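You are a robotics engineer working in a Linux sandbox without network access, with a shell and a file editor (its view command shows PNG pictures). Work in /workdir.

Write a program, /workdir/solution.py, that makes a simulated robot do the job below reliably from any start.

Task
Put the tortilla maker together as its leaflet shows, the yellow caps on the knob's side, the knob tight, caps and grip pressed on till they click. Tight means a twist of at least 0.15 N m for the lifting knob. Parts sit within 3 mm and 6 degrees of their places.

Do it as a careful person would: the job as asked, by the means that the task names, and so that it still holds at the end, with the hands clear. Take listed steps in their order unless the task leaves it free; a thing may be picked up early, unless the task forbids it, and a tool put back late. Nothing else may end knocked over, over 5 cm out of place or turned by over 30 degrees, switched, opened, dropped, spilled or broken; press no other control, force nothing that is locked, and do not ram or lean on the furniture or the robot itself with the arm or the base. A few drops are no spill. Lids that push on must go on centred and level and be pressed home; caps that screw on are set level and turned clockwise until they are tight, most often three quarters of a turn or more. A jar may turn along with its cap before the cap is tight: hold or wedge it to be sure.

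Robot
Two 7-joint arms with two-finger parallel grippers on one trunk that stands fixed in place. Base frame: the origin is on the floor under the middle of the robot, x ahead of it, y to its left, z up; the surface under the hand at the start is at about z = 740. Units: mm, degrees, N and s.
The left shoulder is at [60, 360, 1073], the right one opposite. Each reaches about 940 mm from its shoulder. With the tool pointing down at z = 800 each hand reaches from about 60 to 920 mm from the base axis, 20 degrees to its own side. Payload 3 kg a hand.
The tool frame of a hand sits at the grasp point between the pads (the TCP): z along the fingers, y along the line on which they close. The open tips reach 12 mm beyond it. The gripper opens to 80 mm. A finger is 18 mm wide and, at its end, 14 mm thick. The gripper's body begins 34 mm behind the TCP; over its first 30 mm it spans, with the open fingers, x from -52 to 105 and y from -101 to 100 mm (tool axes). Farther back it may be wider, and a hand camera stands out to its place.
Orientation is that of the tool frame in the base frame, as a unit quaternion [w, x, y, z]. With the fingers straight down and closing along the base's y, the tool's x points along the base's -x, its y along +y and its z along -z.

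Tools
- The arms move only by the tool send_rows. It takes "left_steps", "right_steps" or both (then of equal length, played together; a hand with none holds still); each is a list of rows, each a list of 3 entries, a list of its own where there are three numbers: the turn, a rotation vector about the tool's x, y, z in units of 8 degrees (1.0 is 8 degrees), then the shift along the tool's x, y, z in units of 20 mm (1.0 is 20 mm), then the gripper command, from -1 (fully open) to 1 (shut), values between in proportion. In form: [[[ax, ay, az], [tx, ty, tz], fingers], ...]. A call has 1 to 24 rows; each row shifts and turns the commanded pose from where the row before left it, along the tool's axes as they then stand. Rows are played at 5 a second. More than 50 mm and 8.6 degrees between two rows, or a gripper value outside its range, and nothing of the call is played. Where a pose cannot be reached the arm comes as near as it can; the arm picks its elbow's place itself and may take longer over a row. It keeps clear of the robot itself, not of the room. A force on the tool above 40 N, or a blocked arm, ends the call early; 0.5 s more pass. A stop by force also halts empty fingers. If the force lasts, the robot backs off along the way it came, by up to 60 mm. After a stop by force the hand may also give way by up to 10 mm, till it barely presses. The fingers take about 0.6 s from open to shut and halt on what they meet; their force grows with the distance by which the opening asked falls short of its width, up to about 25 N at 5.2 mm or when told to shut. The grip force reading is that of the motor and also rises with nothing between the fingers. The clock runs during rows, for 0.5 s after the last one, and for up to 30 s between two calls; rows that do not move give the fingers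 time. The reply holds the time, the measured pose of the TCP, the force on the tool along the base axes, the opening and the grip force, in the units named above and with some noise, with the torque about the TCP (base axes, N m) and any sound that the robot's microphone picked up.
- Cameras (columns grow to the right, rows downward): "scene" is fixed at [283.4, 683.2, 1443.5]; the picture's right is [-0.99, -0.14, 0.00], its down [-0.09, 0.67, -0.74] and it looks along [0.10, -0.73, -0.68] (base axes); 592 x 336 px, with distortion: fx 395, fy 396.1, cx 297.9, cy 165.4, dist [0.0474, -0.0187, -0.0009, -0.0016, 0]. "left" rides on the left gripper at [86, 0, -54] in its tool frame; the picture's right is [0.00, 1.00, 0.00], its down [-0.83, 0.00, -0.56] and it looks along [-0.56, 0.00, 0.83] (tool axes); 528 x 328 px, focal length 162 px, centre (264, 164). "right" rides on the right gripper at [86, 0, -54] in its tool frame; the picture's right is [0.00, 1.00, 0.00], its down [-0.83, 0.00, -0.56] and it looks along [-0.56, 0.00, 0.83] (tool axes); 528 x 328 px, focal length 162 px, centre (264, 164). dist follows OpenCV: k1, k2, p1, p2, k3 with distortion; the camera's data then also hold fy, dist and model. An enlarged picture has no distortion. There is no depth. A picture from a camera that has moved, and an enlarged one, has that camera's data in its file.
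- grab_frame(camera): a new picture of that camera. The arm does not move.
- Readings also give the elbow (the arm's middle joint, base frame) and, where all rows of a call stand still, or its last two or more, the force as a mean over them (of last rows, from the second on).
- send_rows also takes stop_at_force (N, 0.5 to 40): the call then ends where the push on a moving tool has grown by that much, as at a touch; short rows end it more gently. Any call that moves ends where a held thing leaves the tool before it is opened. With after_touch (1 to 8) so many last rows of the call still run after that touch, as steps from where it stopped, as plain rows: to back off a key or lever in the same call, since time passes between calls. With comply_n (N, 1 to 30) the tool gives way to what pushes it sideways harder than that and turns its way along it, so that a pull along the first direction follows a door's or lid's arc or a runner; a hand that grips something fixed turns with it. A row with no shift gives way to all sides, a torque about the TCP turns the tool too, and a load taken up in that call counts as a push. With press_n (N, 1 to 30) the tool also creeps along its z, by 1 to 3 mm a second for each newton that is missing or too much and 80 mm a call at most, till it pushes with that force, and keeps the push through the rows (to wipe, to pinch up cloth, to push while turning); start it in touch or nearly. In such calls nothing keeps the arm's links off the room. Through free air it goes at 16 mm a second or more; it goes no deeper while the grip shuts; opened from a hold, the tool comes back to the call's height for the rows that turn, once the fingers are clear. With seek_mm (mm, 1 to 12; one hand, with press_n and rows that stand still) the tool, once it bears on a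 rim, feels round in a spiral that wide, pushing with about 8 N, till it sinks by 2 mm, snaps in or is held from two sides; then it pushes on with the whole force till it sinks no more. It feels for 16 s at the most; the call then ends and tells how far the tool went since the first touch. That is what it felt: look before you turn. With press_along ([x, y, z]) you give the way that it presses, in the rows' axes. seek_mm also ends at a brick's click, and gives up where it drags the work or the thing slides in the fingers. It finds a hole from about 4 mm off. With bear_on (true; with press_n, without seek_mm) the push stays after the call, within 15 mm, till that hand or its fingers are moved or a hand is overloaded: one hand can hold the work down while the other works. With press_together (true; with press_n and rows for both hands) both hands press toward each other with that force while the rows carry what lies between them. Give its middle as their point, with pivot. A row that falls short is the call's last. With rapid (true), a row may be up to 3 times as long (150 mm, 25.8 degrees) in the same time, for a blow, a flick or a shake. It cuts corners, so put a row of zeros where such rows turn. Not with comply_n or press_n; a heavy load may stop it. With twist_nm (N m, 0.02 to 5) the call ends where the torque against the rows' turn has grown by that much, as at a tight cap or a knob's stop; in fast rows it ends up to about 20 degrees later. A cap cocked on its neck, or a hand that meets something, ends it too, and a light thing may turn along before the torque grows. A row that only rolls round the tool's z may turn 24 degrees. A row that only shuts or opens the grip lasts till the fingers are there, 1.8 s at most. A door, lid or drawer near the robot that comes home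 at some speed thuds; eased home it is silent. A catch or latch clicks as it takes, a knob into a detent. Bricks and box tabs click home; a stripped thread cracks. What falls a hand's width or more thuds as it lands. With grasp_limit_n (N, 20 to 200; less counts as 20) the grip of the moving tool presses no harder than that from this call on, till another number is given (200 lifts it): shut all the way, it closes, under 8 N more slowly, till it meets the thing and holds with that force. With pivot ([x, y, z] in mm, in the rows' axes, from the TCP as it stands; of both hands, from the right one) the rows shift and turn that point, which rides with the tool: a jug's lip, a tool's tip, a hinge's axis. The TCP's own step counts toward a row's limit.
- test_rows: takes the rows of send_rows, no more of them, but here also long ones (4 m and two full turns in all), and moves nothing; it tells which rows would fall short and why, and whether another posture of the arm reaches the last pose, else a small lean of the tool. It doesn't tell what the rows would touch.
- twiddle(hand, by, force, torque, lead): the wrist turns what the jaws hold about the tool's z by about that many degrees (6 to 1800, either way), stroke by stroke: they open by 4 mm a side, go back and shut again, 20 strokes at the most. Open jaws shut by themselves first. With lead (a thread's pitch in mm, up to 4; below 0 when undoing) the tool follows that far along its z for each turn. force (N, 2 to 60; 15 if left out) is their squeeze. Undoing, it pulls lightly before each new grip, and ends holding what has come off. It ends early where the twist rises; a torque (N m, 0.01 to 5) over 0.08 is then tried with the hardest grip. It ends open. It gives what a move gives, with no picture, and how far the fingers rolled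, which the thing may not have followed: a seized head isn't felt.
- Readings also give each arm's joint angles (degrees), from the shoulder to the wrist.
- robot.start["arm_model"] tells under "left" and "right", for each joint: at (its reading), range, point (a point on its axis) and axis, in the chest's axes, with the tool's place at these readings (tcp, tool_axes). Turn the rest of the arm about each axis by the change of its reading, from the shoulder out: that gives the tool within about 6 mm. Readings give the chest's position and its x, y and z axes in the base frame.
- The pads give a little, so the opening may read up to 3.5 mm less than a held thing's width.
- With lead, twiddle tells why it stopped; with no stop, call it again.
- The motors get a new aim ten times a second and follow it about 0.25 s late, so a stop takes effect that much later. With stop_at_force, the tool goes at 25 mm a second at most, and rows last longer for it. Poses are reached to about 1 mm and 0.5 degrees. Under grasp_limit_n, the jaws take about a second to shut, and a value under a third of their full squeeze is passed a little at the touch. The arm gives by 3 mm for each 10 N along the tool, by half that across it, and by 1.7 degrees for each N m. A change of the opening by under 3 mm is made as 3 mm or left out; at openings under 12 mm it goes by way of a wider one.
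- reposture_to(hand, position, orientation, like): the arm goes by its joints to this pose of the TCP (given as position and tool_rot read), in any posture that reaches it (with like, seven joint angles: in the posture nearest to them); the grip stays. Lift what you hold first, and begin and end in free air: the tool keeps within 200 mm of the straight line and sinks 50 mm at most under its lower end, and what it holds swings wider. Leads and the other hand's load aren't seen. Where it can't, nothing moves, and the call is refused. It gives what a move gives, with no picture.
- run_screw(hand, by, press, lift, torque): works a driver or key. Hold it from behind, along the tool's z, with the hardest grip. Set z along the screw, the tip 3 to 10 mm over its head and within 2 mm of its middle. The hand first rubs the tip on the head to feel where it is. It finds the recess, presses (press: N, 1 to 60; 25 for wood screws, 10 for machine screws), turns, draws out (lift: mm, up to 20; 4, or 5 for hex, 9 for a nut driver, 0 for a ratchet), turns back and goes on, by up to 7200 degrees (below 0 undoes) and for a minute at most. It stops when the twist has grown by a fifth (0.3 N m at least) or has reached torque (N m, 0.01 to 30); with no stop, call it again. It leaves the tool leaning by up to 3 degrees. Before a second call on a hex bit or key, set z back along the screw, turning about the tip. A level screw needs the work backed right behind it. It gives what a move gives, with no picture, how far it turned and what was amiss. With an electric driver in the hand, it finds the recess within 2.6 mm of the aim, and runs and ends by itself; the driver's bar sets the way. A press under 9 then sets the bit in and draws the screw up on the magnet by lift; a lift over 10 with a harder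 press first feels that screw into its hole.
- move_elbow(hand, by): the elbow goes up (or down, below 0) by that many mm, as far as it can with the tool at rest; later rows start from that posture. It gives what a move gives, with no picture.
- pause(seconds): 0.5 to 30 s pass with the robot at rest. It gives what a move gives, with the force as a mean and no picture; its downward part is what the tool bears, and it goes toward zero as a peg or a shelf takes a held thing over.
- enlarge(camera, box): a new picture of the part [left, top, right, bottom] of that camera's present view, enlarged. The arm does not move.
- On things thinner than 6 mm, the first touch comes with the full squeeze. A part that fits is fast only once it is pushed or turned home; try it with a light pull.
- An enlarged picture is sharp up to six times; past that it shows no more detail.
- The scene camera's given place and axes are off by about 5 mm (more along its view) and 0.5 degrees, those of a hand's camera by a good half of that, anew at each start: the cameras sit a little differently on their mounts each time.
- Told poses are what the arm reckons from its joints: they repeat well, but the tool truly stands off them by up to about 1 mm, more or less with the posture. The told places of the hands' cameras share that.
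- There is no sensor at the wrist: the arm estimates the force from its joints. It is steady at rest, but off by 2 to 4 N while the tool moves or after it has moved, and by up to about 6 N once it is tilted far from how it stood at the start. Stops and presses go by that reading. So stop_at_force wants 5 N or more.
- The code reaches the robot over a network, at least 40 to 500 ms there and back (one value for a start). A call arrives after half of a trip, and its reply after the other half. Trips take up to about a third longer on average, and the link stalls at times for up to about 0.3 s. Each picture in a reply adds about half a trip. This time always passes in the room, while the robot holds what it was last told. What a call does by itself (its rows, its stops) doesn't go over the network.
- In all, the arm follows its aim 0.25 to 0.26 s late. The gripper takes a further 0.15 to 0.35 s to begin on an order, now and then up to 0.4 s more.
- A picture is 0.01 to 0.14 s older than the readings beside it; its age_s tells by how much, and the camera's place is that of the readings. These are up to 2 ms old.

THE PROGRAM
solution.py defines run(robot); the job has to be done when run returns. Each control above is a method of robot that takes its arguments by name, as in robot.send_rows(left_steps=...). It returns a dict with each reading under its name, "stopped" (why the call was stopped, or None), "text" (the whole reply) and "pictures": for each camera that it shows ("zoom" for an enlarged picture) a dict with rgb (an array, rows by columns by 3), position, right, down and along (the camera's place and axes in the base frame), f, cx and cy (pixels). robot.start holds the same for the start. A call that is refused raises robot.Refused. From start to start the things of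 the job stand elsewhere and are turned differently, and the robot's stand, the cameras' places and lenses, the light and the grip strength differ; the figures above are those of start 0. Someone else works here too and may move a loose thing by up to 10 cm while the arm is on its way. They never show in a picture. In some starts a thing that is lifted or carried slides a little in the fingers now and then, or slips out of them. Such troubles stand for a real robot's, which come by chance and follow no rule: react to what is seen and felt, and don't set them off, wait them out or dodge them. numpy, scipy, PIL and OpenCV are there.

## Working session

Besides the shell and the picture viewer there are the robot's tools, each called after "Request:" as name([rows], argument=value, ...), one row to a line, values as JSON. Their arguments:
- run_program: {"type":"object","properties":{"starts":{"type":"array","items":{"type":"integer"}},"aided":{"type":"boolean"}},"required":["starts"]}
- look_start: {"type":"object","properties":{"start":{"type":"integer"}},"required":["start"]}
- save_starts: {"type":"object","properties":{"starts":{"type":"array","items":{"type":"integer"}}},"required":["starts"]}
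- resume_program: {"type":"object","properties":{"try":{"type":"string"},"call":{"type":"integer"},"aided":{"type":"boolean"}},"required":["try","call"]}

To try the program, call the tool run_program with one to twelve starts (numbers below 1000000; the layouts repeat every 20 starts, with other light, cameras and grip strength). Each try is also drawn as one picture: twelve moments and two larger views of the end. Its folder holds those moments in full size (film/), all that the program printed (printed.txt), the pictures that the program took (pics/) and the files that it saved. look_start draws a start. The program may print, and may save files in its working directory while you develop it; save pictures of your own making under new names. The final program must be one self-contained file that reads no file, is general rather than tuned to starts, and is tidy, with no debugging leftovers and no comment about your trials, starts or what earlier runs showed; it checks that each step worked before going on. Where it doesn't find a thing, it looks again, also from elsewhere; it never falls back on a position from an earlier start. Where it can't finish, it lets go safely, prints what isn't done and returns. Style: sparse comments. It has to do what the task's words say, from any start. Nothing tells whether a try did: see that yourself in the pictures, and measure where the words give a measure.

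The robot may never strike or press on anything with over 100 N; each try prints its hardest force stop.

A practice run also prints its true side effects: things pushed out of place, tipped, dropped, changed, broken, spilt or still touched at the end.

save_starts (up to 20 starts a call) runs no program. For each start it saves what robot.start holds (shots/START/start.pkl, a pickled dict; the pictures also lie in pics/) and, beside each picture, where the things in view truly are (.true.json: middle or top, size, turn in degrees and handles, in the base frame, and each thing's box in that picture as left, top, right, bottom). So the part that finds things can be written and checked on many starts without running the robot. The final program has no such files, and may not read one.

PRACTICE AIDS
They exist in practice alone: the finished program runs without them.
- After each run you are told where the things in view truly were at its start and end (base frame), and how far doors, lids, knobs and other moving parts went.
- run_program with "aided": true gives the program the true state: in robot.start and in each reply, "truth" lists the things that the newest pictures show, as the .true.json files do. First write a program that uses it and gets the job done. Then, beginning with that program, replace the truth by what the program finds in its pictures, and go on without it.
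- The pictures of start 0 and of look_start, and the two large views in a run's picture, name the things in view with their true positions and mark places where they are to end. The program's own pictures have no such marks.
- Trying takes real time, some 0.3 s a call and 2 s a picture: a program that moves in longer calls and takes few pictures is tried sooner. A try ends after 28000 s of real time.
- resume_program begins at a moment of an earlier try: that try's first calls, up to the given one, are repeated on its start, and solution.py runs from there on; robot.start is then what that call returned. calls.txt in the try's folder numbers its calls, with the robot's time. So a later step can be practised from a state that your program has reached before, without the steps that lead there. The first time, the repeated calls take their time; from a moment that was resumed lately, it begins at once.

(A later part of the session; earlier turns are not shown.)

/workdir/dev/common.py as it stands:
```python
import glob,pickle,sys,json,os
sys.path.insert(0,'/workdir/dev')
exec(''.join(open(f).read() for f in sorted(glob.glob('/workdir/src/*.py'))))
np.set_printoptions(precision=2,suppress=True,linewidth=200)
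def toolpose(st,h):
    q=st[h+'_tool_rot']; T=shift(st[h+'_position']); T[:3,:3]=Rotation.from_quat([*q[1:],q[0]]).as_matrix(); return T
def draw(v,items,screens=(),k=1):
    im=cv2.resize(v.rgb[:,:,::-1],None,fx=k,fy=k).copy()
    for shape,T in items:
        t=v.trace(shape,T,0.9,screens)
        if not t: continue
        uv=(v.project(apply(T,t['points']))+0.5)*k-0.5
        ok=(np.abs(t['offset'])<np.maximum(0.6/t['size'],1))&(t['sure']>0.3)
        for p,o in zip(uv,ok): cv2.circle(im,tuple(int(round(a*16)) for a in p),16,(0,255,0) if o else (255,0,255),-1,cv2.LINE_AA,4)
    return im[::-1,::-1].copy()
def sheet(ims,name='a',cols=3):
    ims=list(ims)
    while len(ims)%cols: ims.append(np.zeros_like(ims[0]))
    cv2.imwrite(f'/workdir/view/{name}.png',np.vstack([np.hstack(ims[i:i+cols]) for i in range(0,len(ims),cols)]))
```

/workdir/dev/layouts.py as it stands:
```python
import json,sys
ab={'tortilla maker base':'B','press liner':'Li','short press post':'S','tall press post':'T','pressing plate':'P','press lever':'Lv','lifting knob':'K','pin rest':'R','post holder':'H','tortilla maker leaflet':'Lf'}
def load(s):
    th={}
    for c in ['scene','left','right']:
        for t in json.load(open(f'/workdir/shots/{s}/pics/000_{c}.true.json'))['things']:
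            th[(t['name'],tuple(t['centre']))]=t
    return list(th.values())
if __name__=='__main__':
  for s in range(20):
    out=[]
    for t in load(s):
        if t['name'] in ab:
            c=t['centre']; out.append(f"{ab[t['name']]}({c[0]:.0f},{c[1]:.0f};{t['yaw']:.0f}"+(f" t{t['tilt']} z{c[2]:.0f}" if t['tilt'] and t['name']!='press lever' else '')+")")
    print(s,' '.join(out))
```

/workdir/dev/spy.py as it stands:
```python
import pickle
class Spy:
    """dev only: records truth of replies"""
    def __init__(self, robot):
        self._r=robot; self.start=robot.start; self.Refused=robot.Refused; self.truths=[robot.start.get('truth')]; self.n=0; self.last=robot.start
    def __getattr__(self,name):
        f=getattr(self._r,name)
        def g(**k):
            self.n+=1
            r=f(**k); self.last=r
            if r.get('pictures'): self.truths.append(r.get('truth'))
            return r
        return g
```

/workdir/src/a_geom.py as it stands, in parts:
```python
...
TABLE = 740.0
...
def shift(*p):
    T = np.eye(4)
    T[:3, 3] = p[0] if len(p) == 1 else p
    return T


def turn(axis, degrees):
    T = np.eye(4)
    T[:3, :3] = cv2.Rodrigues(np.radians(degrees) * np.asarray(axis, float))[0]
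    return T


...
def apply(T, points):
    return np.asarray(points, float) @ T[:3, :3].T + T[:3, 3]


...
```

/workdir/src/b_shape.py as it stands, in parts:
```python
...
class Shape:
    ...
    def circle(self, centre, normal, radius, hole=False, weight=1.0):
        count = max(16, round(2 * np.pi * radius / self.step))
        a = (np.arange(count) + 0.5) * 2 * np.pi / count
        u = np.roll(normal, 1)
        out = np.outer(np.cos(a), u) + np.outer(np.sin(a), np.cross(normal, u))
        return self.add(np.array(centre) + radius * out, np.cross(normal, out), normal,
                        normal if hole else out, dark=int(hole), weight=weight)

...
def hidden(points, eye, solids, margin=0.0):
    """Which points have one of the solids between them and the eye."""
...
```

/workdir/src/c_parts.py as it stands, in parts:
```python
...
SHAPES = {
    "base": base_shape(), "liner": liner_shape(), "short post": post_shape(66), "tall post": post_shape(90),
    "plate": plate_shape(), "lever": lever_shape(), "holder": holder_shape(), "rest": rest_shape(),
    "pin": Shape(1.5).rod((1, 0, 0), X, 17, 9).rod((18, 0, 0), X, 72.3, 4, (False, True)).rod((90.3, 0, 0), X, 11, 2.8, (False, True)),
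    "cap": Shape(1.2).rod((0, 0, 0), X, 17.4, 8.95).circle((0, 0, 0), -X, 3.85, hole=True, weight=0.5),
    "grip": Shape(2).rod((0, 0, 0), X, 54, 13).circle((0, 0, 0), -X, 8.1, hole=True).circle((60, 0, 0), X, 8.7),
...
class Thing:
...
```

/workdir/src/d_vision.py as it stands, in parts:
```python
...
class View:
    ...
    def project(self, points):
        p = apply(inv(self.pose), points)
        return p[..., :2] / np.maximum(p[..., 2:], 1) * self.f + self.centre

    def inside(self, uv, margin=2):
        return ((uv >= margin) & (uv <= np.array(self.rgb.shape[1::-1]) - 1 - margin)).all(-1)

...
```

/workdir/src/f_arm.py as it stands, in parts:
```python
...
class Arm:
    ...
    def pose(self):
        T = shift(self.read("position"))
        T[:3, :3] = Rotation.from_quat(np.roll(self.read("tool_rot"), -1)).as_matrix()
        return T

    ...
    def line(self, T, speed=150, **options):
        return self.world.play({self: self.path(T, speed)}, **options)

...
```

View /workdir/view/a.png

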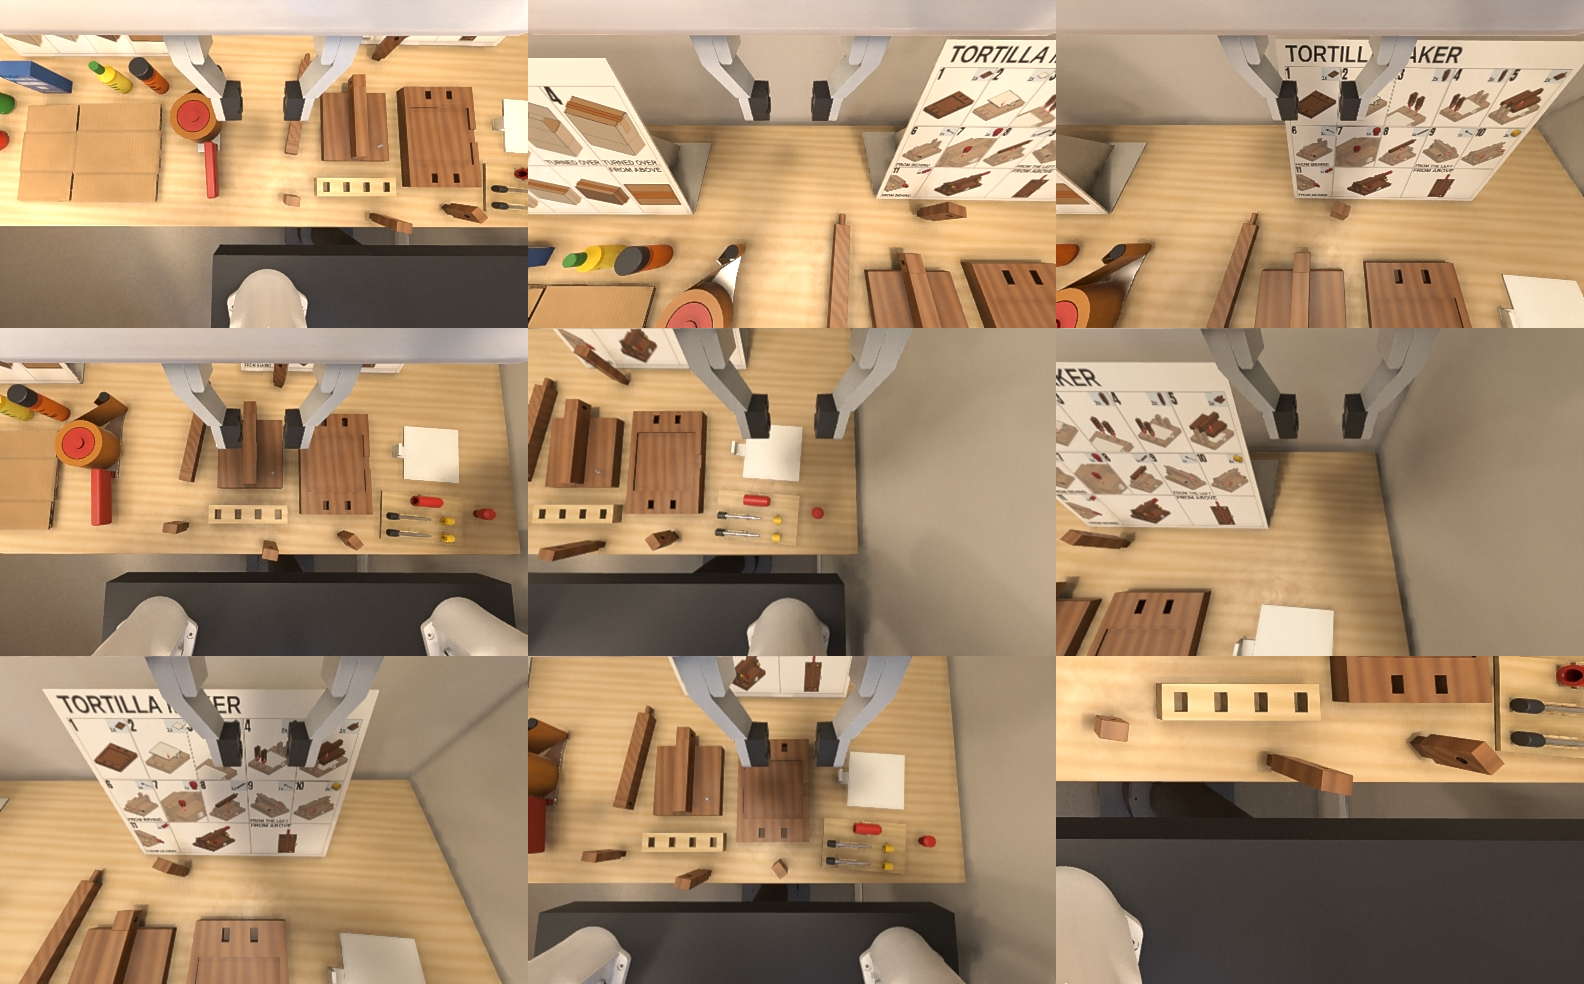

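Request:
run_program(starts=[21,22,23,24,25,26,27,28,29,30], aided=true)

```text
start 21: the program ran to its end; ended at 40 s after 72 calls; force stops 0; side effects: none; picture: runs/009_start21/film.png
truly, at the start (base frame, mm): tortilla maker base middle [703.0, -71.0, 752.0], turned -97.0 degrees; press liner middle [879.0, -352.0, 751.0], turned -105.0 degrees; short press post middle [523.0, -80.0, 773.0], turned 35.0 degrees; short press post middle [472.0, 45.0, 773.0], turned 105.0 degrees; tall press post middle [619.0, 296.0, 785.0], turned 85.0 degrees; tall press post middle [702.0, 348.0, 785.0], turned -140.0 degrees; pressing plate middle [712.0, 155.0, 762.0], turned -91.0 degrees; press lever middle [797.0, 273.0, 751.0], turned -90.0 degrees; hinge pin middle [555.0, -251.0, 755.0], turned -31.0 degrees; hinge pin middle [589.0, -272.0, 755.0], turned -31.0 degrees; lifting knob middle [546.0, -482.0, 754.0], turned -113.0 degrees; pin cap middle [506.0, -327.0, 755.0], turned -32.0 degrees; pin cap middle [540.0, -349.0, 755.0], turned -32.0 degrees; lever grip middle [604.0, -327.0, 759.0], turned -32.0 degrees; post holder middle [530.0, 147.0, 750.0], turned -90.0 degrees; pin rest middle [570.0, -306.0, 747.0], turned -122.0 degrees
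truly, at the end (base frame, mm): tortilla maker base middle [703.0, -71.0, 752.0], turned -97.0 degrees; press liner middle [879.0, -352.0, 751.0], turned -105.0 degrees; short press post middle [523.0, -80.0, 773.0], turned 35.0 degrees; short press post middle [472.0, 45.0, 773.0], turned 105.0 degrees; tall press post middle [619.0, 296.0, 785.0], turned 85.0 degrees; tall press post middle [702.0, 348.0, 785.0], turned -140.0 degrees; pressing plate middle [712.0, 155.0, 762.0], turned -91.0 degrees; press lever middle [797.0, 273.0, 751.0], turned -90.0 degrees; hinge pin middle [555.0, -251.0, 755.0], turned -31.0 degrees; hinge pin middle [589.0, -272.0, 755.0], turned -31.0 degrees; lifting knob middle [546.0, -482.0, 754.0], turned -113.0 degrees; pin cap middle [506.0, -327.0, 755.0], turned -32.0 degrees; pin cap middle [540.0, -349.0, 755.0], turned -32.0 degrees; lever grip middle [604.0, -327.0, 759.0], turned -32.0 degrees; pin rest middle [570.0, -306.0, 747.0], turned -122.0 degrees; post holder middle [530.0, 147.0, 750.0], turned -90.0 degrees
left [-0.14  1.23  6.42] [-0.2  -0.06  0.2 ]
right [-3.12 -1.16  4.96] [-0.05  0.    0.09]

start 22: the program ran to its end; ended at 41 s after 72 calls; force stops 0; side effects: none; picture: runs/009_start22/film.png
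truly, at the start (base frame, mm): tortilla maker base middle [665.0, -51.0, 752.0], turned -90.0 degrees; press liner middle [768.0, -261.0, 751.0], turned -85.0 degrees; short press post middle [483.0, 287.0, 773.0], turned 69.0 degrees; short press post middle [447.0, 193.0, 773.0], turned 173.0 degrees; tall press post middle [850.0, 9.0, 785.0], turned -162.0 degrees; tall press post middle [481.0, -119.0, 785.0], turned -23.0 degrees; pressing plate middle [736.0, 155.0, 762.0], turned -97.0 degrees; press lever middle [712.0, 310.0, 751.0], turned -93.0 degrees; hinge pin middle [518.0, -257.0, 755.0], turned -2.0 degrees; hinge pin middle [558.0, -259.0, 755.0], turned -2.0 degrees; lifting knob middle [529.0, -454.0, 754.0], turned 6.0 degrees; pin cap middle [513.0, -347.0, 755.0], turned -3.0 degrees; pin cap middle [553.0, -349.0, 755.0], turned -3.0 degrees; lever grip middle [598.0, -299.0, 759.0], turned -2.0 degrees; pin rest middle [558.0, -297.0, 747.0], turned -93.0 degrees; post holder middle [530.0, 147.0, 750.0], turned -90.0 degrees
truly, at the end (base frame, mm): tortilla maker base middle [665.0, -51.0, 752.0], turned -90.0 degrees; press liner middle [768.0, -261.0, 751.0], turned -85.0 degrees; short press post middle [483.0, 287.0, 773.0], turned 69.0 degrees; short press post middle [447.0, 193.0, 773.0], turned 173.0 degrees; tall press post middle [850.0, 9.0, 785.0], turned -162.0 degrees; tall press post middle [481.0, -119.0, 785.0], turned -23.0 degrees; pressing plate middle [736.0, 155.0, 762.0], turned -97.0 degrees; press lever middle [712.0, 310.0, 751.0], turned -93.0 degrees; hinge pin middle [518.0, -257.0, 755.0], turned -2.0 degrees; hinge pin middle [558.0, -259.0, 755.0], turned -2.0 degrees; lifting knob middle [529.0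, -454.0, 754.0], turned 6.0 degrees; pin cap middle [513.0, -347.0, 755.0], turned -3.0 degrees; pin cap middle [553.0, -349.0, 755.0], turned -3.0 degrees; lever grip middle [598.0, -299.0, 759.0], turned -2.0 degrees; pin rest middle [558.0, -297.0, 747.0], turned -93.0 degrees; post holder middle [530.0, 147.0, 750.0], turned -90.0 degrees
left [-1.94  0.92  2.06] [-0.04  0.39 -0.08]
right [ 0.98 -3.39  2.77] [0.11 0.14 0.36]

start 23: the program ran to its end; ended at 58 s after 72 calls; force stops 0; side effects: none; picture: runs/009_start23/film.png
truly, at the start (base frame, mm): tortilla maker base middle [429.0, -115.0, 752.0], turned -95.0 degrees; press liner middle [553.0, -341.0, 751.0], turned 90.0 degrees; short press post middle [324.0, 47.0, 777.0], turned 178.0 degrees; short press post middle [289.0, 115.0, 773.0], turned 21.0 degrees; tall press post middle [270.0, 198.0, 785.0], turned 125.0 degrees; tall press post middle [485.0, 291.0, 785.0], turned 91.0 degrees; pressing plate middle [503.0, 116.0, 762.0], turned -89.0 degrees; press lever middle [514.0, 230.0, 751.0], turned -90.0 degrees; hinge pin middle [337.0, -296.0, 755.0], turned 1.0 degrees; hinge pin middle [377.0, -296.0, 755.0], turned 1.0 degrees; lifting knob middle [273.0, -441.0, 754.0], turned 70.0 degrees; pin cap middle [336.0, -387.0, 755.0], turned 0.0 degrees; pin cap middle [376.0, -386.0, 755.0], turned 0.0 degrees; lever grip middle [418.0, -334.0, 759.0], turned 0.0 degrees; tortilla maker leaflet middle [763.0, -129.0, 873.0], turned -96.0 degrees; pin rest middle [379.0, -334.0, 747.0], turned -90.0 degrees
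truly, at the end (base frame, mm): tortilla maker base middle [429.0, -115.0, 752.0], turned -95.0 degrees; press liner middle [553.0, -341.0, 751.0], turned 90.0 degrees; short press post middle [324.0, 47.0, 777.0], turned 178.0 degrees; short press post middle [289.0, 115.0, 773.0], turned 21.0 degrees; tall press post middle [270.0, 198.0, 785.0], turned 125.0 degrees; tall press post middle [485.0, 291.0, 785.0], turned 91.0 degrees; pressing plate middle [503.0, 116.0, 762.0], turned -89.0 degrees; press lever middle [514.0, 230.0, 751.0], turned -90.0 degrees; hinge pin middle [337.0, -296.0, 755.0], turned 1.0 degrees; hinge pin middle [377.0, -296.0, 755.0], turned 1.0 degrees; lifting knob middle [273.0, -441.0, 754.0], turned 70.0 degrees; pin cap middle [336.0, -387.0, 755.0], turned 0.0 degrees; pin cap middle [376.0, -386.0, 755.0], turned 0.0 degrees; lever grip middle [418.0, -334.0, 759.0], turned 0.0 degrees; pin rest middle [379.0, -334.0, 747.0], turned -90.0 degrees; red tape gun middle [455.0, 467.0, 769.0], turned 5.0 degrees
left [1.16 1.33 5.83] [ 0.04  0.07 -0.35]
right [-1.23 -2.91 -1.13] [-0.06 -0.31  0.08]

start 24: the program ran to its end; ended at 50 s after 72 calls; force stops 0; side effects: none; picture: runs/009_start24/film.png
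truly, at the start (base frame, mm): tortilla maker base middle [537.0, -55.0, 752.0], turned -91.0 degrees; press liner middle [606.0, -281.0, 751.0], turned 0.0 degrees; short press post middle [377.0, -66.0, 773.0], turned 67.0 degrees; short press post middle [341.0, 308.0, 773.0], turned 114.0 degrees; tall press post middle [364.0, -18.0, 785.0], turned 12.0 degrees; tall press post middle [609.0, 403.0, 785.0], turned -69.0 degrees; pressing plate middle [540.0, 142.0, 762.0], turned -94.0 degrees; press lever middle [614.0, 280.0, 751.0], turned -82.0 degrees; hinge pin middle [382.0, -294.0, 755.0], turned -13.0 degrees; hinge pin middle [421.0, -304.0, 755.0], turned -13.0 degrees; lifting knob middle [614.0, -420.0, 754.0], turned 85.0 degrees; pin cap middle [359.0, -382.0, 755.0], turned -14.0 degrees; pin cap middle [398.0, -392.0, 755.0], turned -14.0 degrees; lever grip middle [452.0, -351.0, 759.0], turned -14.0 degrees; pin rest middle [413.0, -342.0, 747.0], turned -104.0 degrees; post holder middle [380.0, 147.0, 750.0], turned -90.0 degrees
truly, at the end (base frame, mm): tortilla maker base middle [537.0, -55.0, 752.0], turned -91.0 degrees; press liner middle [606.0, -281.0, 751.0], turned 0.0 degrees; short press post middle [377.0, -66.0, 773.0], turned 67.0 degrees; short press post middle [341.0, 308.0, 773.0], turned 114.0 degrees; tall press post middle [364.0, -18.0, 785.0], turned 12.0 degrees; tall press post middle [609.0, 403.0, 785.0], turned -69.0 degrees; pressing plate middle [540.0, 142.0, 762.0], turned -94.0 degrees; press lever middle [614.0, 280.0, 751.0], turned -82.0 degrees; hinge pin middle [382.0, -294.0, 755.0], turned -13.0 degrees; hinge pin middle [421.0, -304.0, 755.0], turned -13.0 degrees; lifting knob middle [614.0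, -420.0, 754.0], turned 85.0 degrees; pin cap middle [359.0, -382.0, 755.0], turned -14.0 degrees; pin cap middle [398.0, -392.0, 755.0], turned -14.0 degrees; lever grip middle [452.0, -351.0, 759.0], turned -14.0 degrees; pin rest middle [413.0, -342.0, 747.0], turned -104.0 degrees; red tape gun middle [505.0, 517.0, 769.0], turned 5.0 degrees
left [2.48 0.16 7.57] [ 0.32  0.34 -0.3 ]
right [-6.3  -1.84 -1.61] [0.05 0.12 0.02]

start 25: the program ran to its end; ended at 46 s after 72 calls; force stops 0; side effects: none; picture: runs/009_start25/film.png
truly, at the start (base frame, mm): tortilla maker base middle [727.0, -55.0, 752.0], turned 90.0 degrees; press liner middle [755.0, -259.0, 751.0], turned 153.0 degrees; short press post middle [602.0, 132.0, 755.0], turned -98.0 degrees; short press post middle [484.0, -81.0, 773.0], turned -72.0 degrees; tall press post middle [537.0, -82.0, 785.0], turned -28.0 degrees; tall press post middle [621.0, 284.0, 785.0], turned 9.0 degrees; pressing plate middle [744.0, 137.0, 762.0], turned -87.0 degrees; press lever middle [796.0, 298.0, 751.0], turned -83.0 degrees; hinge pin middle [492.0, -253.0, 755.0], turned 12.0 degrees; hinge pin middle [531.0, -245.0, 755.0], turned 12.0 degrees; lifting knob middle [668.0, -405.0, 754.0], turned 125.0 degrees; pin cap middle [509.0, -342.0, 755.0], turned 12.0 degrees; pin cap middle [548.0, -334.0, 755.0], turned 12.0 degrees; lever grip middle [579.0, -274.0, 759.0], turned 12.0 degrees; post holder middle [523.0, 129.0, 750.0], turned -104.0 degrees; pin rest middle [541.0, -282.0, 747.0], turned -78.0 degrees
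truly, at the end (base frame, mm): tortilla maker base middle [727.0, -55.0, 752.0], turned 90.0 degrees; press liner middle [755.0, -259.0, 751.0], turned 153.0 degrees; short press post middle [602.0, 132.0, 755.0], turned -98.0 degrees; short press post middle [484.0, -81.0, 773.0], turned -72.0 degrees; tall press post middle [537.0, -82.0, 785.0], turned -28.0 degrees; tall press post middle [621.0, 284.0, 785.0], turned 9.0 degrees; pressing plate middle [744.0, 137.0, 762.0], turned -87.0 degrees; press lever middle [796.0, 298.0, 751.0], turned -83.0 degrees; hinge pin middle [492.0, -253.0, 755.0], turned 12.0 degrees; hinge pin middle [531.0, -245.0, 755.0], turned 12.0 degrees; lifting knob middle [668.0, -405.0, 754.0], turned 125.0 degrees; pin cap middle [509.0, -342.0, 755.0], turned 12.0 degrees; pin cap middle [548.0, -334.0, 755.0], turned 12.0 degrees; lever grip middle [579.0, -274.0, 759.0], turned 12.0 degrees; pin rest middle [541.0, -282.0, 747.0], turned -78.0 degrees; post holder middle [523.0, 129.0, 750.0], turned -104.0 degrees
left [-0.31 -1.29 10.34] [ 0.31  0.12 -0.07]
right [-4.4  -0.62  4.09] [ 0.22 -0.18  0.27]

start 26: the program ran to its end; ended at 56 s after 72 calls; force stops 0; side effects: none; picture: runs/009_start26/film.png
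truly, at the start (base frame, mm): tortilla maker base middle [509.0, -61.0, 752.0], turned 89.0 degrees; press liner middle [643.0, -316.0, 751.0], turned -93.0 degrees; short press post middle [429.0, 328.0, 773.0], turned -139.0 degrees; short press post middle [500.0, 248.0, 755.0], turned 94.0 degrees; tall press post middle [374.0, 133.0, 785.0], turned -174.0 degrees; tall press post middle [630.0, 349.0, 785.0], turned -38.0 degrees; pressing plate middle [621.0, 139.0, 762.0], turned -101.0 degrees; press lever middle [608.0, 281.0, 751.0], turned -86.0 degrees; hinge pin middle [410.0, -298.0, 755.0], turned -3.0 degrees; hinge pin middle [450.0, -300.0, 755.0], turned -3.0 degrees; lifting knob middle [721.0, -453.0, 754.0], turned 81.0 degrees; pin cap middle [404.0, -388.0, 755.0], turned -3.0 degrees; pin cap middle [444.0, -390.0, 755.0], turned -3.0 degrees; lever grip middle [489.0, -341.0, 759.0], turned -3.0 degrees; pin rest middle [450.0, -339.0, 747.0], turned -93.0 degrees; post holder middle [430.0, 147.0, 750.0], turned -90.0 degrees
truly, at the end (base frame, mm): tortilla maker base middle [509.0, -61.0, 752.0], turned 89.0 degrees; press liner middle [643.0, -316.0, 751.0], turned -93.0 degrees; short press post middle [429.0, 328.0, 773.0], turned -139.0 degrees; short press post middle [500.0, 248.0, 755.0], turned 94.0 degrees; tall press post middle [374.0, 133.0, 785.0], turned -174.0 degrees; tall press post middle [630.0, 349.0, 785.0], turned -38.0 degrees; pressing plate middle [621.0, 139.0, 762.0], turned -101.0 degrees; press lever middle [608.0, 281.0, 751.0], turned -86.0 degrees; hinge pin middle [410.0, -298.0, 755.0], turned -3.0 degrees; hinge pin middle [450.0, -300.0, 755.0], turned -3.0 degrees; lifting knob middle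 [721.0, -453.0, 754.0], turned 81.0 degrees; pin cap middle [404.0, -388.0, 755.0], turned -3.0 degrees; pin cap middle [444.0, -390.0, 755.0], turned -3.0 degrees; lever grip middle [489.0, -341.0, 759.0], turned -3.0 degrees; pin rest middle [450.0, -339.0, 747.0], turned -93.0 degrees; red tape gun middle [555.0, 517.0, 769.0], turned 5.0 degrees
left [-0.6  -2.34  1.9 ] [-0.06 -0.08 -0.07]
right [ 0.5  -1.67  1.34] [ 0.05 -0.06 -0.14]

start 27: the program ran to its end; ended at 64 s after 72 calls; force stops 0; side effects: none; picture: runs/009_start27/film.png
truly, at the start (base frame, mm): tortilla maker base middle [654.0, -82.0, 752.0], turned -83.0 degrees; press liner middle [735.0, -284.0, 751.0], turned -90.0 degrees; short press post middle [476.0, -142.0, 773.0], turned 66.0 degrees; short press post middle [617.0, 384.0, 773.0], turned 31.0 degrees; tall press post middle [450.0, 287.0, 785.0], turned 23.0 degrees; tall press post middle [451.0, 72.0, 785.0], turned 145.0 degrees; pressing plate middle [708.0, 144.0, 762.0], turned 177.0 degrees; press lever middle [747.0, 294.0, 751.0], turned -94.0 degrees; hinge pin middle [498.0, -306.0, 755.0], turned 17.0 degrees; hinge pin middle [536.0, -294.0, 755.0], turned 17.0 degrees; lifting knob middle [802.0, -403.0, 754.0], turned 39.0 degrees; pin cap middle [523.0, -393.0, 755.0], turned 17.0 degrees; pin cap middle [561.0, -381.0, 755.0], turned 17.0 degrees; lever grip middle [587.0, -319.0, 759.0], turned 17.0 degrees; post holder middle [530.0, 147.0, 750.0], turned -90.0 degrees; pin rest middle [549.0, -330.0, 747.0], turned -73.0 degrees
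truly, at the end (base frame, mm): tortilla maker base middle [654.0, -82.0, 752.0], turned -83.0 degrees; press liner middle [735.0, -284.0, 751.0], turned -90.0 degrees; short press post middle [476.0, -142.0, 773.0], turned 66.0 degrees; short press post middle [617.0, 384.0, 773.0], turned 31.0 degrees; tall press post middle [450.0, 287.0, 785.0], turned 23.0 degrees; tall press post middle [451.0, 72.0, 785.0], turned 145.0 degrees; pressing plate middle [708.0, 144.0, 762.0], turned 177.0 degrees; press lever middle [747.0, 294.0, 751.0], turned -94.0 degrees; hinge pin middle [498.0, -306.0, 755.0], turned 17.0 degrees; hinge pin middle [536.0, -294.0, 755.0], turned 17.0 degrees; lifting knob middle [802.0, -403.0, 754.0], turned 39.0 degrees; pin cap middle [523.0, -393.0, 755.0], turned 17.0 degrees; pin cap middle [561.0, -381.0, 755.0], turned 17.0 degrees; lever grip middle [587.0, -319.0, 759.0], turned 17.0 degrees; pin rest middle [549.0, -330.0, 747.0], turned -73.0 degrees; post holder middle [530.0, 147.0, 750.0], turned -90.0 degrees
left [-1.85 -1.82 -3.64] [-0.02  0.09 -0.19]
right [-4.08  1.66 -0.24] [ 0.07 -0.16  0.11]

start 28: the program ran to its end; ended at 61 s after 72 calls; force stops 0; side effects: none; picture: runs/009_start28/film.png
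truly, at the start (base frame, mm): tortilla maker base middle [746.0, -76.0, 752.0], turned -89.0 degrees; press liner middle [813.0, -342.0, 751.0], turned -90.0 degrees; short press post middle [560.0, -176.0, 773.0], turned 171.0 degrees; short press post middle [822.0, 328.0, 773.0], turned -142.0 degrees; tall press post middle [596.0, 301.0, 785.0], turned -58.0 degrees; tall press post middle [684.0, 141.0, 758.0], turned 3.0 degrees; pressing plate middle [832.0, 118.0, 762.0], turned -87.0 degrees; press lever middle [851.0, 273.0, 751.0], turned -91.0 degrees; hinge pin middle [623.0, -313.0, 755.0], turned 1.0 degrees; hinge pin middle [663.0, -313.0, 755.0], turned 1.0 degrees; lifting knob middle [922.0, -360.0, 754.0], turned 117.0 degrees; pin cap middle [624.0, -404.0, 755.0], turned 1.0 degrees; pin cap middle [664.0, -403.0, 755.0], turned 1.0 degrees; lever grip middle [705.0, -350.0, 759.0], turned 1.0 degrees; post holder middle [612.0, 133.0, 750.0], turned -98.0 degrees; pin rest middle [666.0, -351.0, 747.0], turned -89.0 degrees
truly, at the end (base frame, mm): tortilla maker base middle [746.0, -76.0, 752.0], turned -89.0 degrees; press liner middle [813.0, -342.0, 751.0], turned -90.0 degrees; short press post middle [560.0, -176.0, 773.0], turned 171.0 degrees; short press post middle [822.0, 328.0, 773.0], turned -142.0 degrees; tall press post middle [596.0, 301.0, 785.0], turned -58.0 degrees; tall press post middle [684.0, 136.0, 758.0], turned 3.0 degrees; pressing plate middle [832.0, 118.0, 762.0], turned -87.0 degrees; press lever middle [851.0, 273.0, 751.0], turned -91.0 degrees; hinge pin middle [623.0, -313.0, 755.0], turned 1.0 degrees; hinge pin middle [663.0, -313.0, 755.0], turned 1.0 degrees; lifting knob middle [922.0,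 -360.0, 754.0], turned 117.0 degrees; pin cap middle [624.0, -404.0, 755.0], turned 1.0 degrees; pin cap middle [664.0, -403.0, 755.0], turned 1.0 degrees; lever grip middle [705.0, -350.0, 759.0], turned 1.0 degrees; pin rest middle [666.0, -351.0, 747.0], turned -89.0 degrees; post holder middle [612.0, 133.0, 750.0], turned -98.0 degrees
left [ 0.43 -3.76 -0.13] [0.47 0.14 0.06]
right [-2.11  0.26  1.41] [-0.12  0.01 -0.09]

start 29: the program ran to its end; ended at 43 s after 72 calls; force stops 0; side effects: none; picture: runs/009_start29/film.png
truly, at the start (base frame, mm): tortilla maker base middle [751.0, -105.0, 752.0], turned -90.0 degrees; press liner middle [786.0, -290.0, 751.0], turned -175.0 degrees; short press post middle [534.0, -165.0, 773.0], turned -10.0 degrees; short press post middle [590.0, -132.0, 773.0], turned 142.0 degrees; tall press post middle [528.0, 38.0, 785.0], turned 155.0 degrees; tall press post middle [647.0, 328.0, 785.0], turned -77.0 degrees; pressing plate middle [764.0, 117.0, 762.0], turned -93.0 degrees; press lever middle [751.0, 235.0, 751.0], turned -89.0 degrees; hinge pin middle [539.0, -319.0, 755.0], turned 13.0 degrees; hinge pin middle [578.0, -310.0, 755.0], turned 13.0 degrees; lifting knob middle [833.0, -429.0, 754.0], turned 74.0 degrees; pin cap middle [558.0, -407.0, 755.0], turned 12.0 degrees; pin cap middle [597.0, -399.0, 755.0], turned 12.0 degrees; lever grip middle [627.0, -339.0, 759.0], turned 13.0 degrees; post holder middle [580.0, 97.0, 750.0], turned -90.0 degrees; pin rest middle [588.0, -347.0, 747.0], turned -78.0 degrees
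truly, at the end (base frame, mm): tortilla maker base middle [751.0, -105.0, 752.0], turned -90.0 degrees; press liner middle [786.0, -290.0, 751.0], turned -175.0 degrees; short press post middle [534.0, -165.0, 773.0], turned -10.0 degrees; short press post middle [590.0, -132.0, 773.0], turned 142.0 degrees; tall press post middle [528.0, 38.0, 785.0], turned 155.0 degrees; tall press post middle [647.0, 328.0, 785.0], turned -77.0 degrees; pressing plate middle [764.0, 117.0, 762.0], turned -93.0 degrees; press lever middle [751.0, 235.0, 751.0], turned -89.0 degrees; hinge pin middle [539.0, -319.0, 755.0], turned 13.0 degrees; hinge pin middle [578.0, -310.0, 755.0], turned 13.0 degrees; lifting knob middle [833.0, -429.0, 754.0], turned 74.0 degrees; pin cap middle [558.0, -407.0, 755.0], turned 12.0 degrees; pin cap middle [597.0, -399.0, 755.0], turned 12.0 degrees; lever grip middle [627.0, -339.0, 759.0], turned 13.0 degrees; pin rest middle [588.0, -347.0, 747.0], turned -78.0 degrees; post holder middle [580.0, 97.0, 750.0], turned -90.0 degrees
left [-0.44 -2.28  3.92] [ 0.05 -0.04  0.13]
right [-3.44  0.75  1.96] [ 0.04 -0.03  0.36]

start 30: the program ran to its end; ended at 54 s after 72 calls; force stops 0; side effects: none; picture: runs/009_start30/film.png
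truly, at the start (base frame, mm): tortilla maker base middle [530.0, -171.0, 752.0], turned -94.0 degrees; press liner middle [620.0, -393.0, 751.0], turned 101.0 degrees; short press post middle [323.0, 11.0, 773.0], turned 37.0 degrees; short press post middle [322.0, 80.0, 773.0], turned 176.0 degrees; tall press post middle [328.0, -145.0, 785.0], turned -91.0 degrees; tall press post middle [347.0, -98.0, 785.0], turned -8.0 degrees; pressing plate middle [571.0, 45.0, 762.0], turned -81.0 degrees; press lever middle [574.0, 209.0, 751.0], turned -87.0 degrees; hinge pin middle [407.0, -352.0, 755.0], turned -1.0 degrees; hinge pin middle [447.0, -353.0, 755.0], turned -1.0 degrees; lifting knob middle [410.0, -549.0, 754.0], turned 168.0 degrees; pin cap middle [403.0, -443.0, 755.0], turned -2.0 degrees; pin cap middle [443.0, -444.0, 755.0], turned -2.0 degrees; lever grip middle [487.0, -393.0, 759.0], turned -2.0 degrees; pin rest middle [448.0, -392.0, 747.0], turned -92.0 degrees; post holder middle [380.0, 47.0, 750.0], turned -90.0 degrees
truly, at the end (base frame, mm): tortilla maker base middle [530.0, -171.0, 752.0], turned -94.0 degrees; press liner middle [620.0, -393.0, 751.0], turned 101.0 degrees; short press post middle [323.0, 11.0, 773.0], turned 37.0 degrees; short press post middle [322.0, 80.0, 773.0], turned 176.0 degrees; tall press post middle [328.0, -145.0, 785.0], turned -91.0 degrees; tall press post middle [347.0, -98.0, 785.0], turned -8.0 degrees; pressing plate middle [571.0, 45.0, 762.0], turned -81.0 degrees; press lever middle [574.0, 209.0, 751.0], turned -87.0 degrees; hinge pin middle [407.0, -352.0, 755.0], turned -1.0 degrees; hinge pin middle [447.0, -353.0, 755.0], turned -1.0 degrees; lifting knob middle [410.0,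 -549.0, 754.0], turned 168.0 degrees; pin cap middle [403.0, -443.0, 755.0], turned -2.0 degrees; pin cap middle [443.0, -444.0, 755.0], turned -2.0 degrees; lever grip middle [487.0, -393.0, 759.0], turned -2.0 degrees; pin rest middle [448.0, -392.0, 747.0], turned -92.0 degrees; red tape gun middle [505.0, 417.0, 769.0], turned 5.0 degrees
truly, parts that move: brown carton right bottom flap turns from 90 (shut) to 0 (open) degrees: -0 at the start, -0 to -0 on the way, -0 at the end
left [ 2.   -0.52  2.37] [ 0.47  0.01 -0.33]
right [-0.46 -1.64 -3.14] [-0.11  0.01  0.18]
```

```bash
cd /workdir
cat > dev/sv.py <<'EOF'
from common import *
import layouts
def survey(s):
    f=sorted(glob.glob(f'/workdir/runs/*_start{s}/survey.pkl'))[-1]
    S=pickle.load(open(f,'rb')); views=[]; th={}
    for d in S:
        v=View(d['pic'],d['pose'],d['screens']); v.side=d['side']; v.tool=d.get('tool'); views.append(v)
        t=d.get('truth') or []
        if isinstance(t,dict): t=[x for l in t.values() for x in (l if isinstance(l,list) else l.get('things',[]))]
        for x in t: th[(x['name'],tuple(np.round(np.array(x['centre'])/12)))]=x
    return views,(list(th.values()) or layouts.load(s%20))
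EOF
cat > dev/t11.py <<'EOF'
from sv import *
S=pickle.load(open('runs/009_start21/survey.pkl','rb')); print(type(S[0]['truth']), str(S[0]['truth'])[:300])
ims=[]
for s in [0]+list(range(21,31)):
    views,truth=survey(s)
    xs=np.arange(1150,130,-2.5); ys=np.arange(650,-700,-2.5)
    P=np.stack(np.broadcast_arrays(xs[:,None],ys[None],TABLE+10),-1)
    st=[]
    for v in views[::5]:
        uv=v.project(P).astype(np.float32); im=cv2.remap(v.rgb,uv,None,cv2.INTER_LINEAR).astype(np.float32); im[~(v.inside(uv)&(uv[...,1]<285))]=np.nan; st.append(im)
    ims.append(np.nan_to_num(np.nanmedian(st,0)).astype(np.uint8)[:,:,::-1])
    print(s,sorted({t['name'] for t in truth}-set(layouts.ab)))
sheet(ims,'a',3)
EOF
python3 -W ignore dev/t11.py
```

```text
<class 'list'> [{'name': 'tortilla maker base', 'centre': [703.0, -71.0, 752.0], 'size': [170.0, 250.0, 24.0], 'yaw': -97.0, 'tilt': 0, 'foot_top_z': [740.0, 764.0]}, {'name': 'press liner', 'centre': [879.0, -352.0, 751.0], 'size': [168.0, 140.0, 22.0], 'yaw': -105.0, 'tilt': 0, 'foot_top_z': [740.0, 762.0]}, {'n
0 ['hinge pin', 'lever grip', 'pin cap']
21 ['hinge pin', 'lever grip', 'pin cap', 'red tape gun']
22 ['hinge pin', 'lever grip', 'pin cap', 'red tape gun']
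23 ['chile salt tub', 'hinge pin', 'lever grip', 'pin cap', 'red tape gun']
24 ['hinge pin', 'lever grip', 'pin cap', 'red tape gun']
25 ['hinge pin', 'lever grip', 'pin cap', 'red tape gun']
26 ['hinge pin', 'lever grip', 'pin cap', 'red tape gun']
27 ['hinge pin', 'lever grip', 'pin cap', 'red tape gun']
28 ['hinge pin', 'lever grip', 'pin cap', 'red tape gun']
29 ['hinge pin', 'lever grip', 'pin cap', 'red tape gun']
30 ['brown carton right bottom flap', 'chile salt tub', 'hinge pin', 'lever grip', 'pin cap', 'red tape gun']
```

View /workdir/view/a.png

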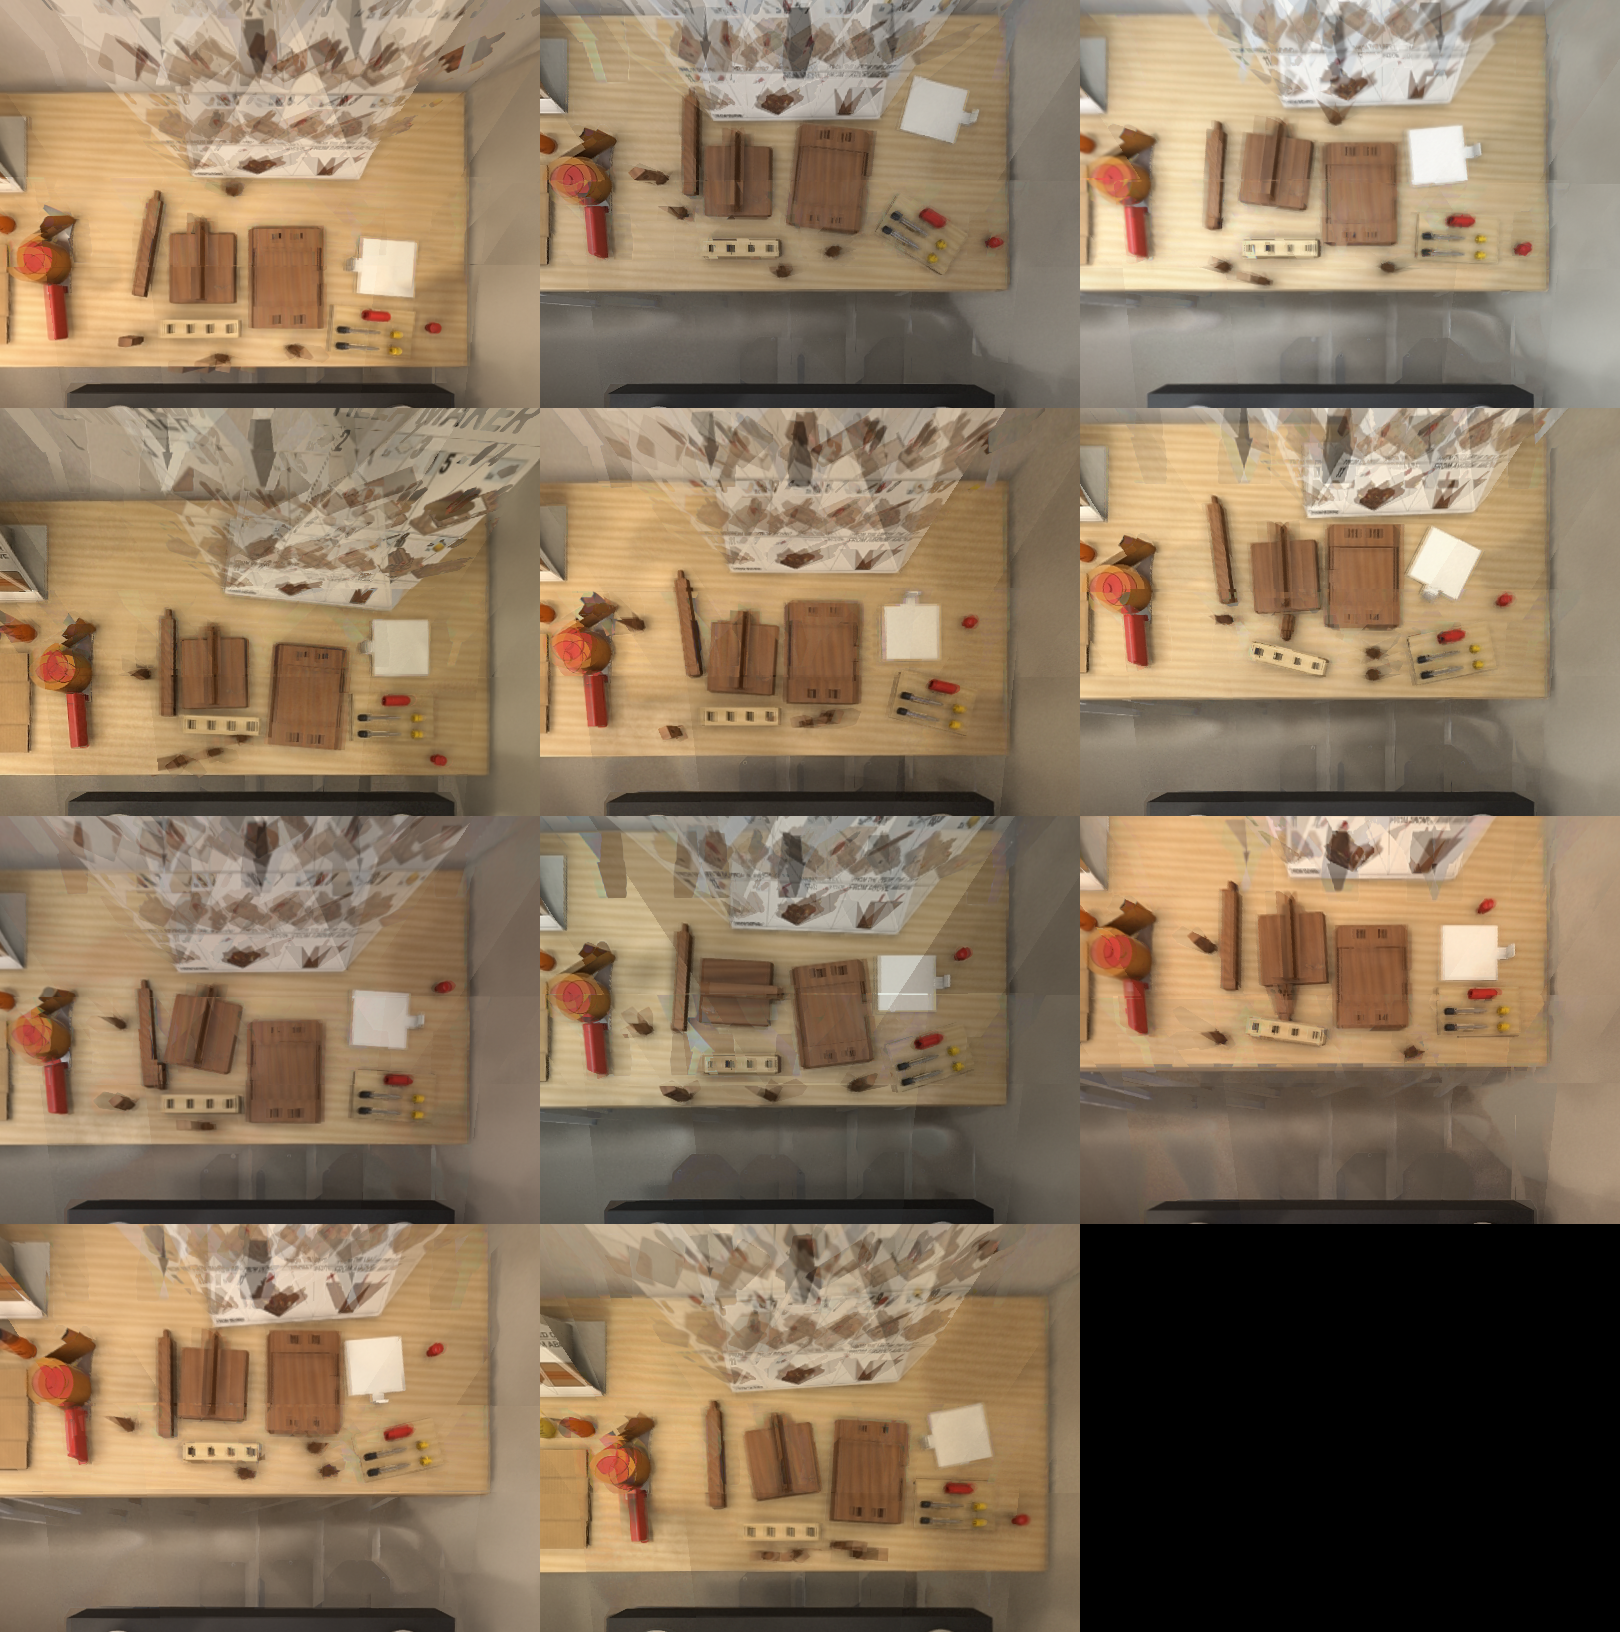

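```bash
cd /workdir && cat >> dev/sv.py <<'EOF'
KIND={'tortilla maker base':'base','press liner':'liner','short press post':'short post','tall press post':'tall post','pressing plate':'plate','press lever':'lever','lifting knob':'knob','pin rest':'rest','post holder':'holder','hinge pin':'pin','pin cap':'cap','lever grip':'grip'}
def true_things(truth):
    out=[]
    for t in truth:
        k=KIND.get(t['name'])
        if not k: continue
        yaw=t['yaw']-(90 if k in('pin','cap','grip') else 0)
        sk=SHAPES[k].skin; mid=(sk.min(0)+sk.max(0))/2
        if k=='grip': mid=np.array([30,0,0])
        if k=='knob': mid=np.array([0,0,14])
        th=Thing(k,shift(t['centre'])@turn(Z,yaw)@shift(-mid)); th.tilt=t['tilt']; th.centre=np.array(t['centre']); out.append(th)
    return out
EOF
cat > dev/t12.py <<'EOF'
from sv import *
im=np.full((800,1600,3),255,np.uint8)
col={'base':(0,0,120),'plate':(0,0,120),'lever':(0,0,120),'short post':(200,0,200),'tall post':(200,0,200),'liner':(255,100,0),'knob':(0,0,255),'grip':(0,0,255),'cap':(0,200,220),'holder':(0,160,0),'pin':(0,0,0)}
for s in [0]+list(range(21,31)):
    views,truth=survey(s); th=true_things(truth); B=[t for t in th if t.kind=='base'][0]
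    rng=np.random.default_rng(0)
    P=np.c_[rng.uniform(-170,170,3000)+B.pose[0,3],rng.uniform(-500,400,3000),np.full(3000,TABLE)]
    sol=[x for t in th for x in t.solids]; o=[]
    for v in views:
        eye=v.pose[:3,3]; uv=v.project(P); ok=v.inside(uv)&~hidden(P,eye,sol+v.screens,4)
        if ok.sum()<100: continue
        c=v.smooth[uv[ok,1].round().astype(int),uv[ok,0].round().astype(int)]; ref=np.median(c,0); o.append((v.side[0],np.log(ref[0]/ref[1]),np.log(ref[1]/ref[2]),ref[1]))
        def plot(c,colr):
            L=np.log(c+3)-np.log(ref+3)
            for l in L:
                cv2.circle(im,(int(200+(l[0]-l[1])*400),int(500-(l[1]-l[2])*400)),1,colr,-1)
                cv2.circle(im,(int(1000+(l[0]-l[1])*400),int(200-(l[1])*200)),1,colr,-1)
        plot(c[:60],(150,150,150))
        for t in th:
            if t.kind not in col or (t.tilt and 'post' in t.kind): continue
            sk=t.shape.skin; mid=sk.mean(0) if t.kind!='pin' else np.array([9,0,0]); p=apply(t.pose,mid+(sk[rng.integers(len(sk),size=6)]-mid)*(0.5 if t.kind!='pin' else 0.02))
            uv=v.project(p); ok=v.inside(uv)&~hidden(p,eye,[x for u in th if u is not t for x in u.solids]+v.screens,3)
            plot(v.smooth[uv[ok,1].round().astype(int),uv[ok,0].round().astype(int)],col[t.kind])
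    for h in 'lr':
        a=np.array([x[1:] for x in o if x[0]==h]); print(s,h,a.mean(0),a.std(0),end='   ')
    print()
for k in range(-2,8): cv2.line(im,(200+k*80,0),(200+k*80,800),(200,200,200)); cv2.line(im,(1000+k*80,0),(1000+k*80,800),(200,200,200)); cv2.line(im,(0,500-k*80),(800,500-k*80),(200,200,200)); cv2.line(im,(800,200+k*100),(1600,200+k*100),(200,200,200))
cv2.imwrite('view/a.png',cv2.resize(im,None,fx=.75,fy=.75,interpolation=cv2.INTER_AREA))
EOF
python3 -W ignore dev/t12.py
```

```text
0 l [  0.23   0.38 173.16] [ 0.01  0.02 13.56]   0 r [  0.22   0.37 154.41] [ 0.01  0.02 16.4 ]   
21 l [  0.15   0.29 142.92] [ 0.01  0.02 11.88]   21 r [  0.16   0.28 128.87] [ 0.01  0.02 16.56]   
22 l [  0.13   0.23 184.04] [ 0.01  0.01 14.29]   22 r [  0.11   0.22 179.  ] [ 0.01  0.02 23.95]   
23 l [  0.21   0.38 150.2 ] [ 0.01  0.02 17.8 ]   23 r [  0.2    0.4  143.16] [ 0.01  0.02 18.62]   
24 l [  0.21   0.38 164.25] [ 0.01  0.02 15.34]   24 r [  0.23   0.4  136.32] [ 0.01  0.02 19.78]   
25 l [  0.18   0.33 168.72] [ 0.    0.01 12.53]   25 r [  0.17   0.31 168.52] [ 0.02  0.02 25.34]   
26 l [  0.17   0.29 141.67] [ 0.01  0.02 12.07]   26 r [  0.23   0.31 127.05] [ 0.01  0.02 17.01]   
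27 l [  0.11   0.27 167.28] [ 0.    0.02 12.35]   27 r [  0.18   0.32 108.52] [ 0.01  0.02 15.84]   
28 l [  0.23   0.37 145.64] [0.01 0.02 6.82]   28 r [  0.26   0.39 146.92] [ 0.01  0.02 18.17]   
29 l [  0.22   0.36 158.11] [0.01 0.01 7.73]   29 r [  0.23   0.36 161.18] [ 0.01  0.02 23.85]   
30 l [  0.2    0.4  149.98] [ 0.01  0.02 13.46]   30 r [  0.23   0.42 149.61] [ 0.01  0.02 11.63]   
```

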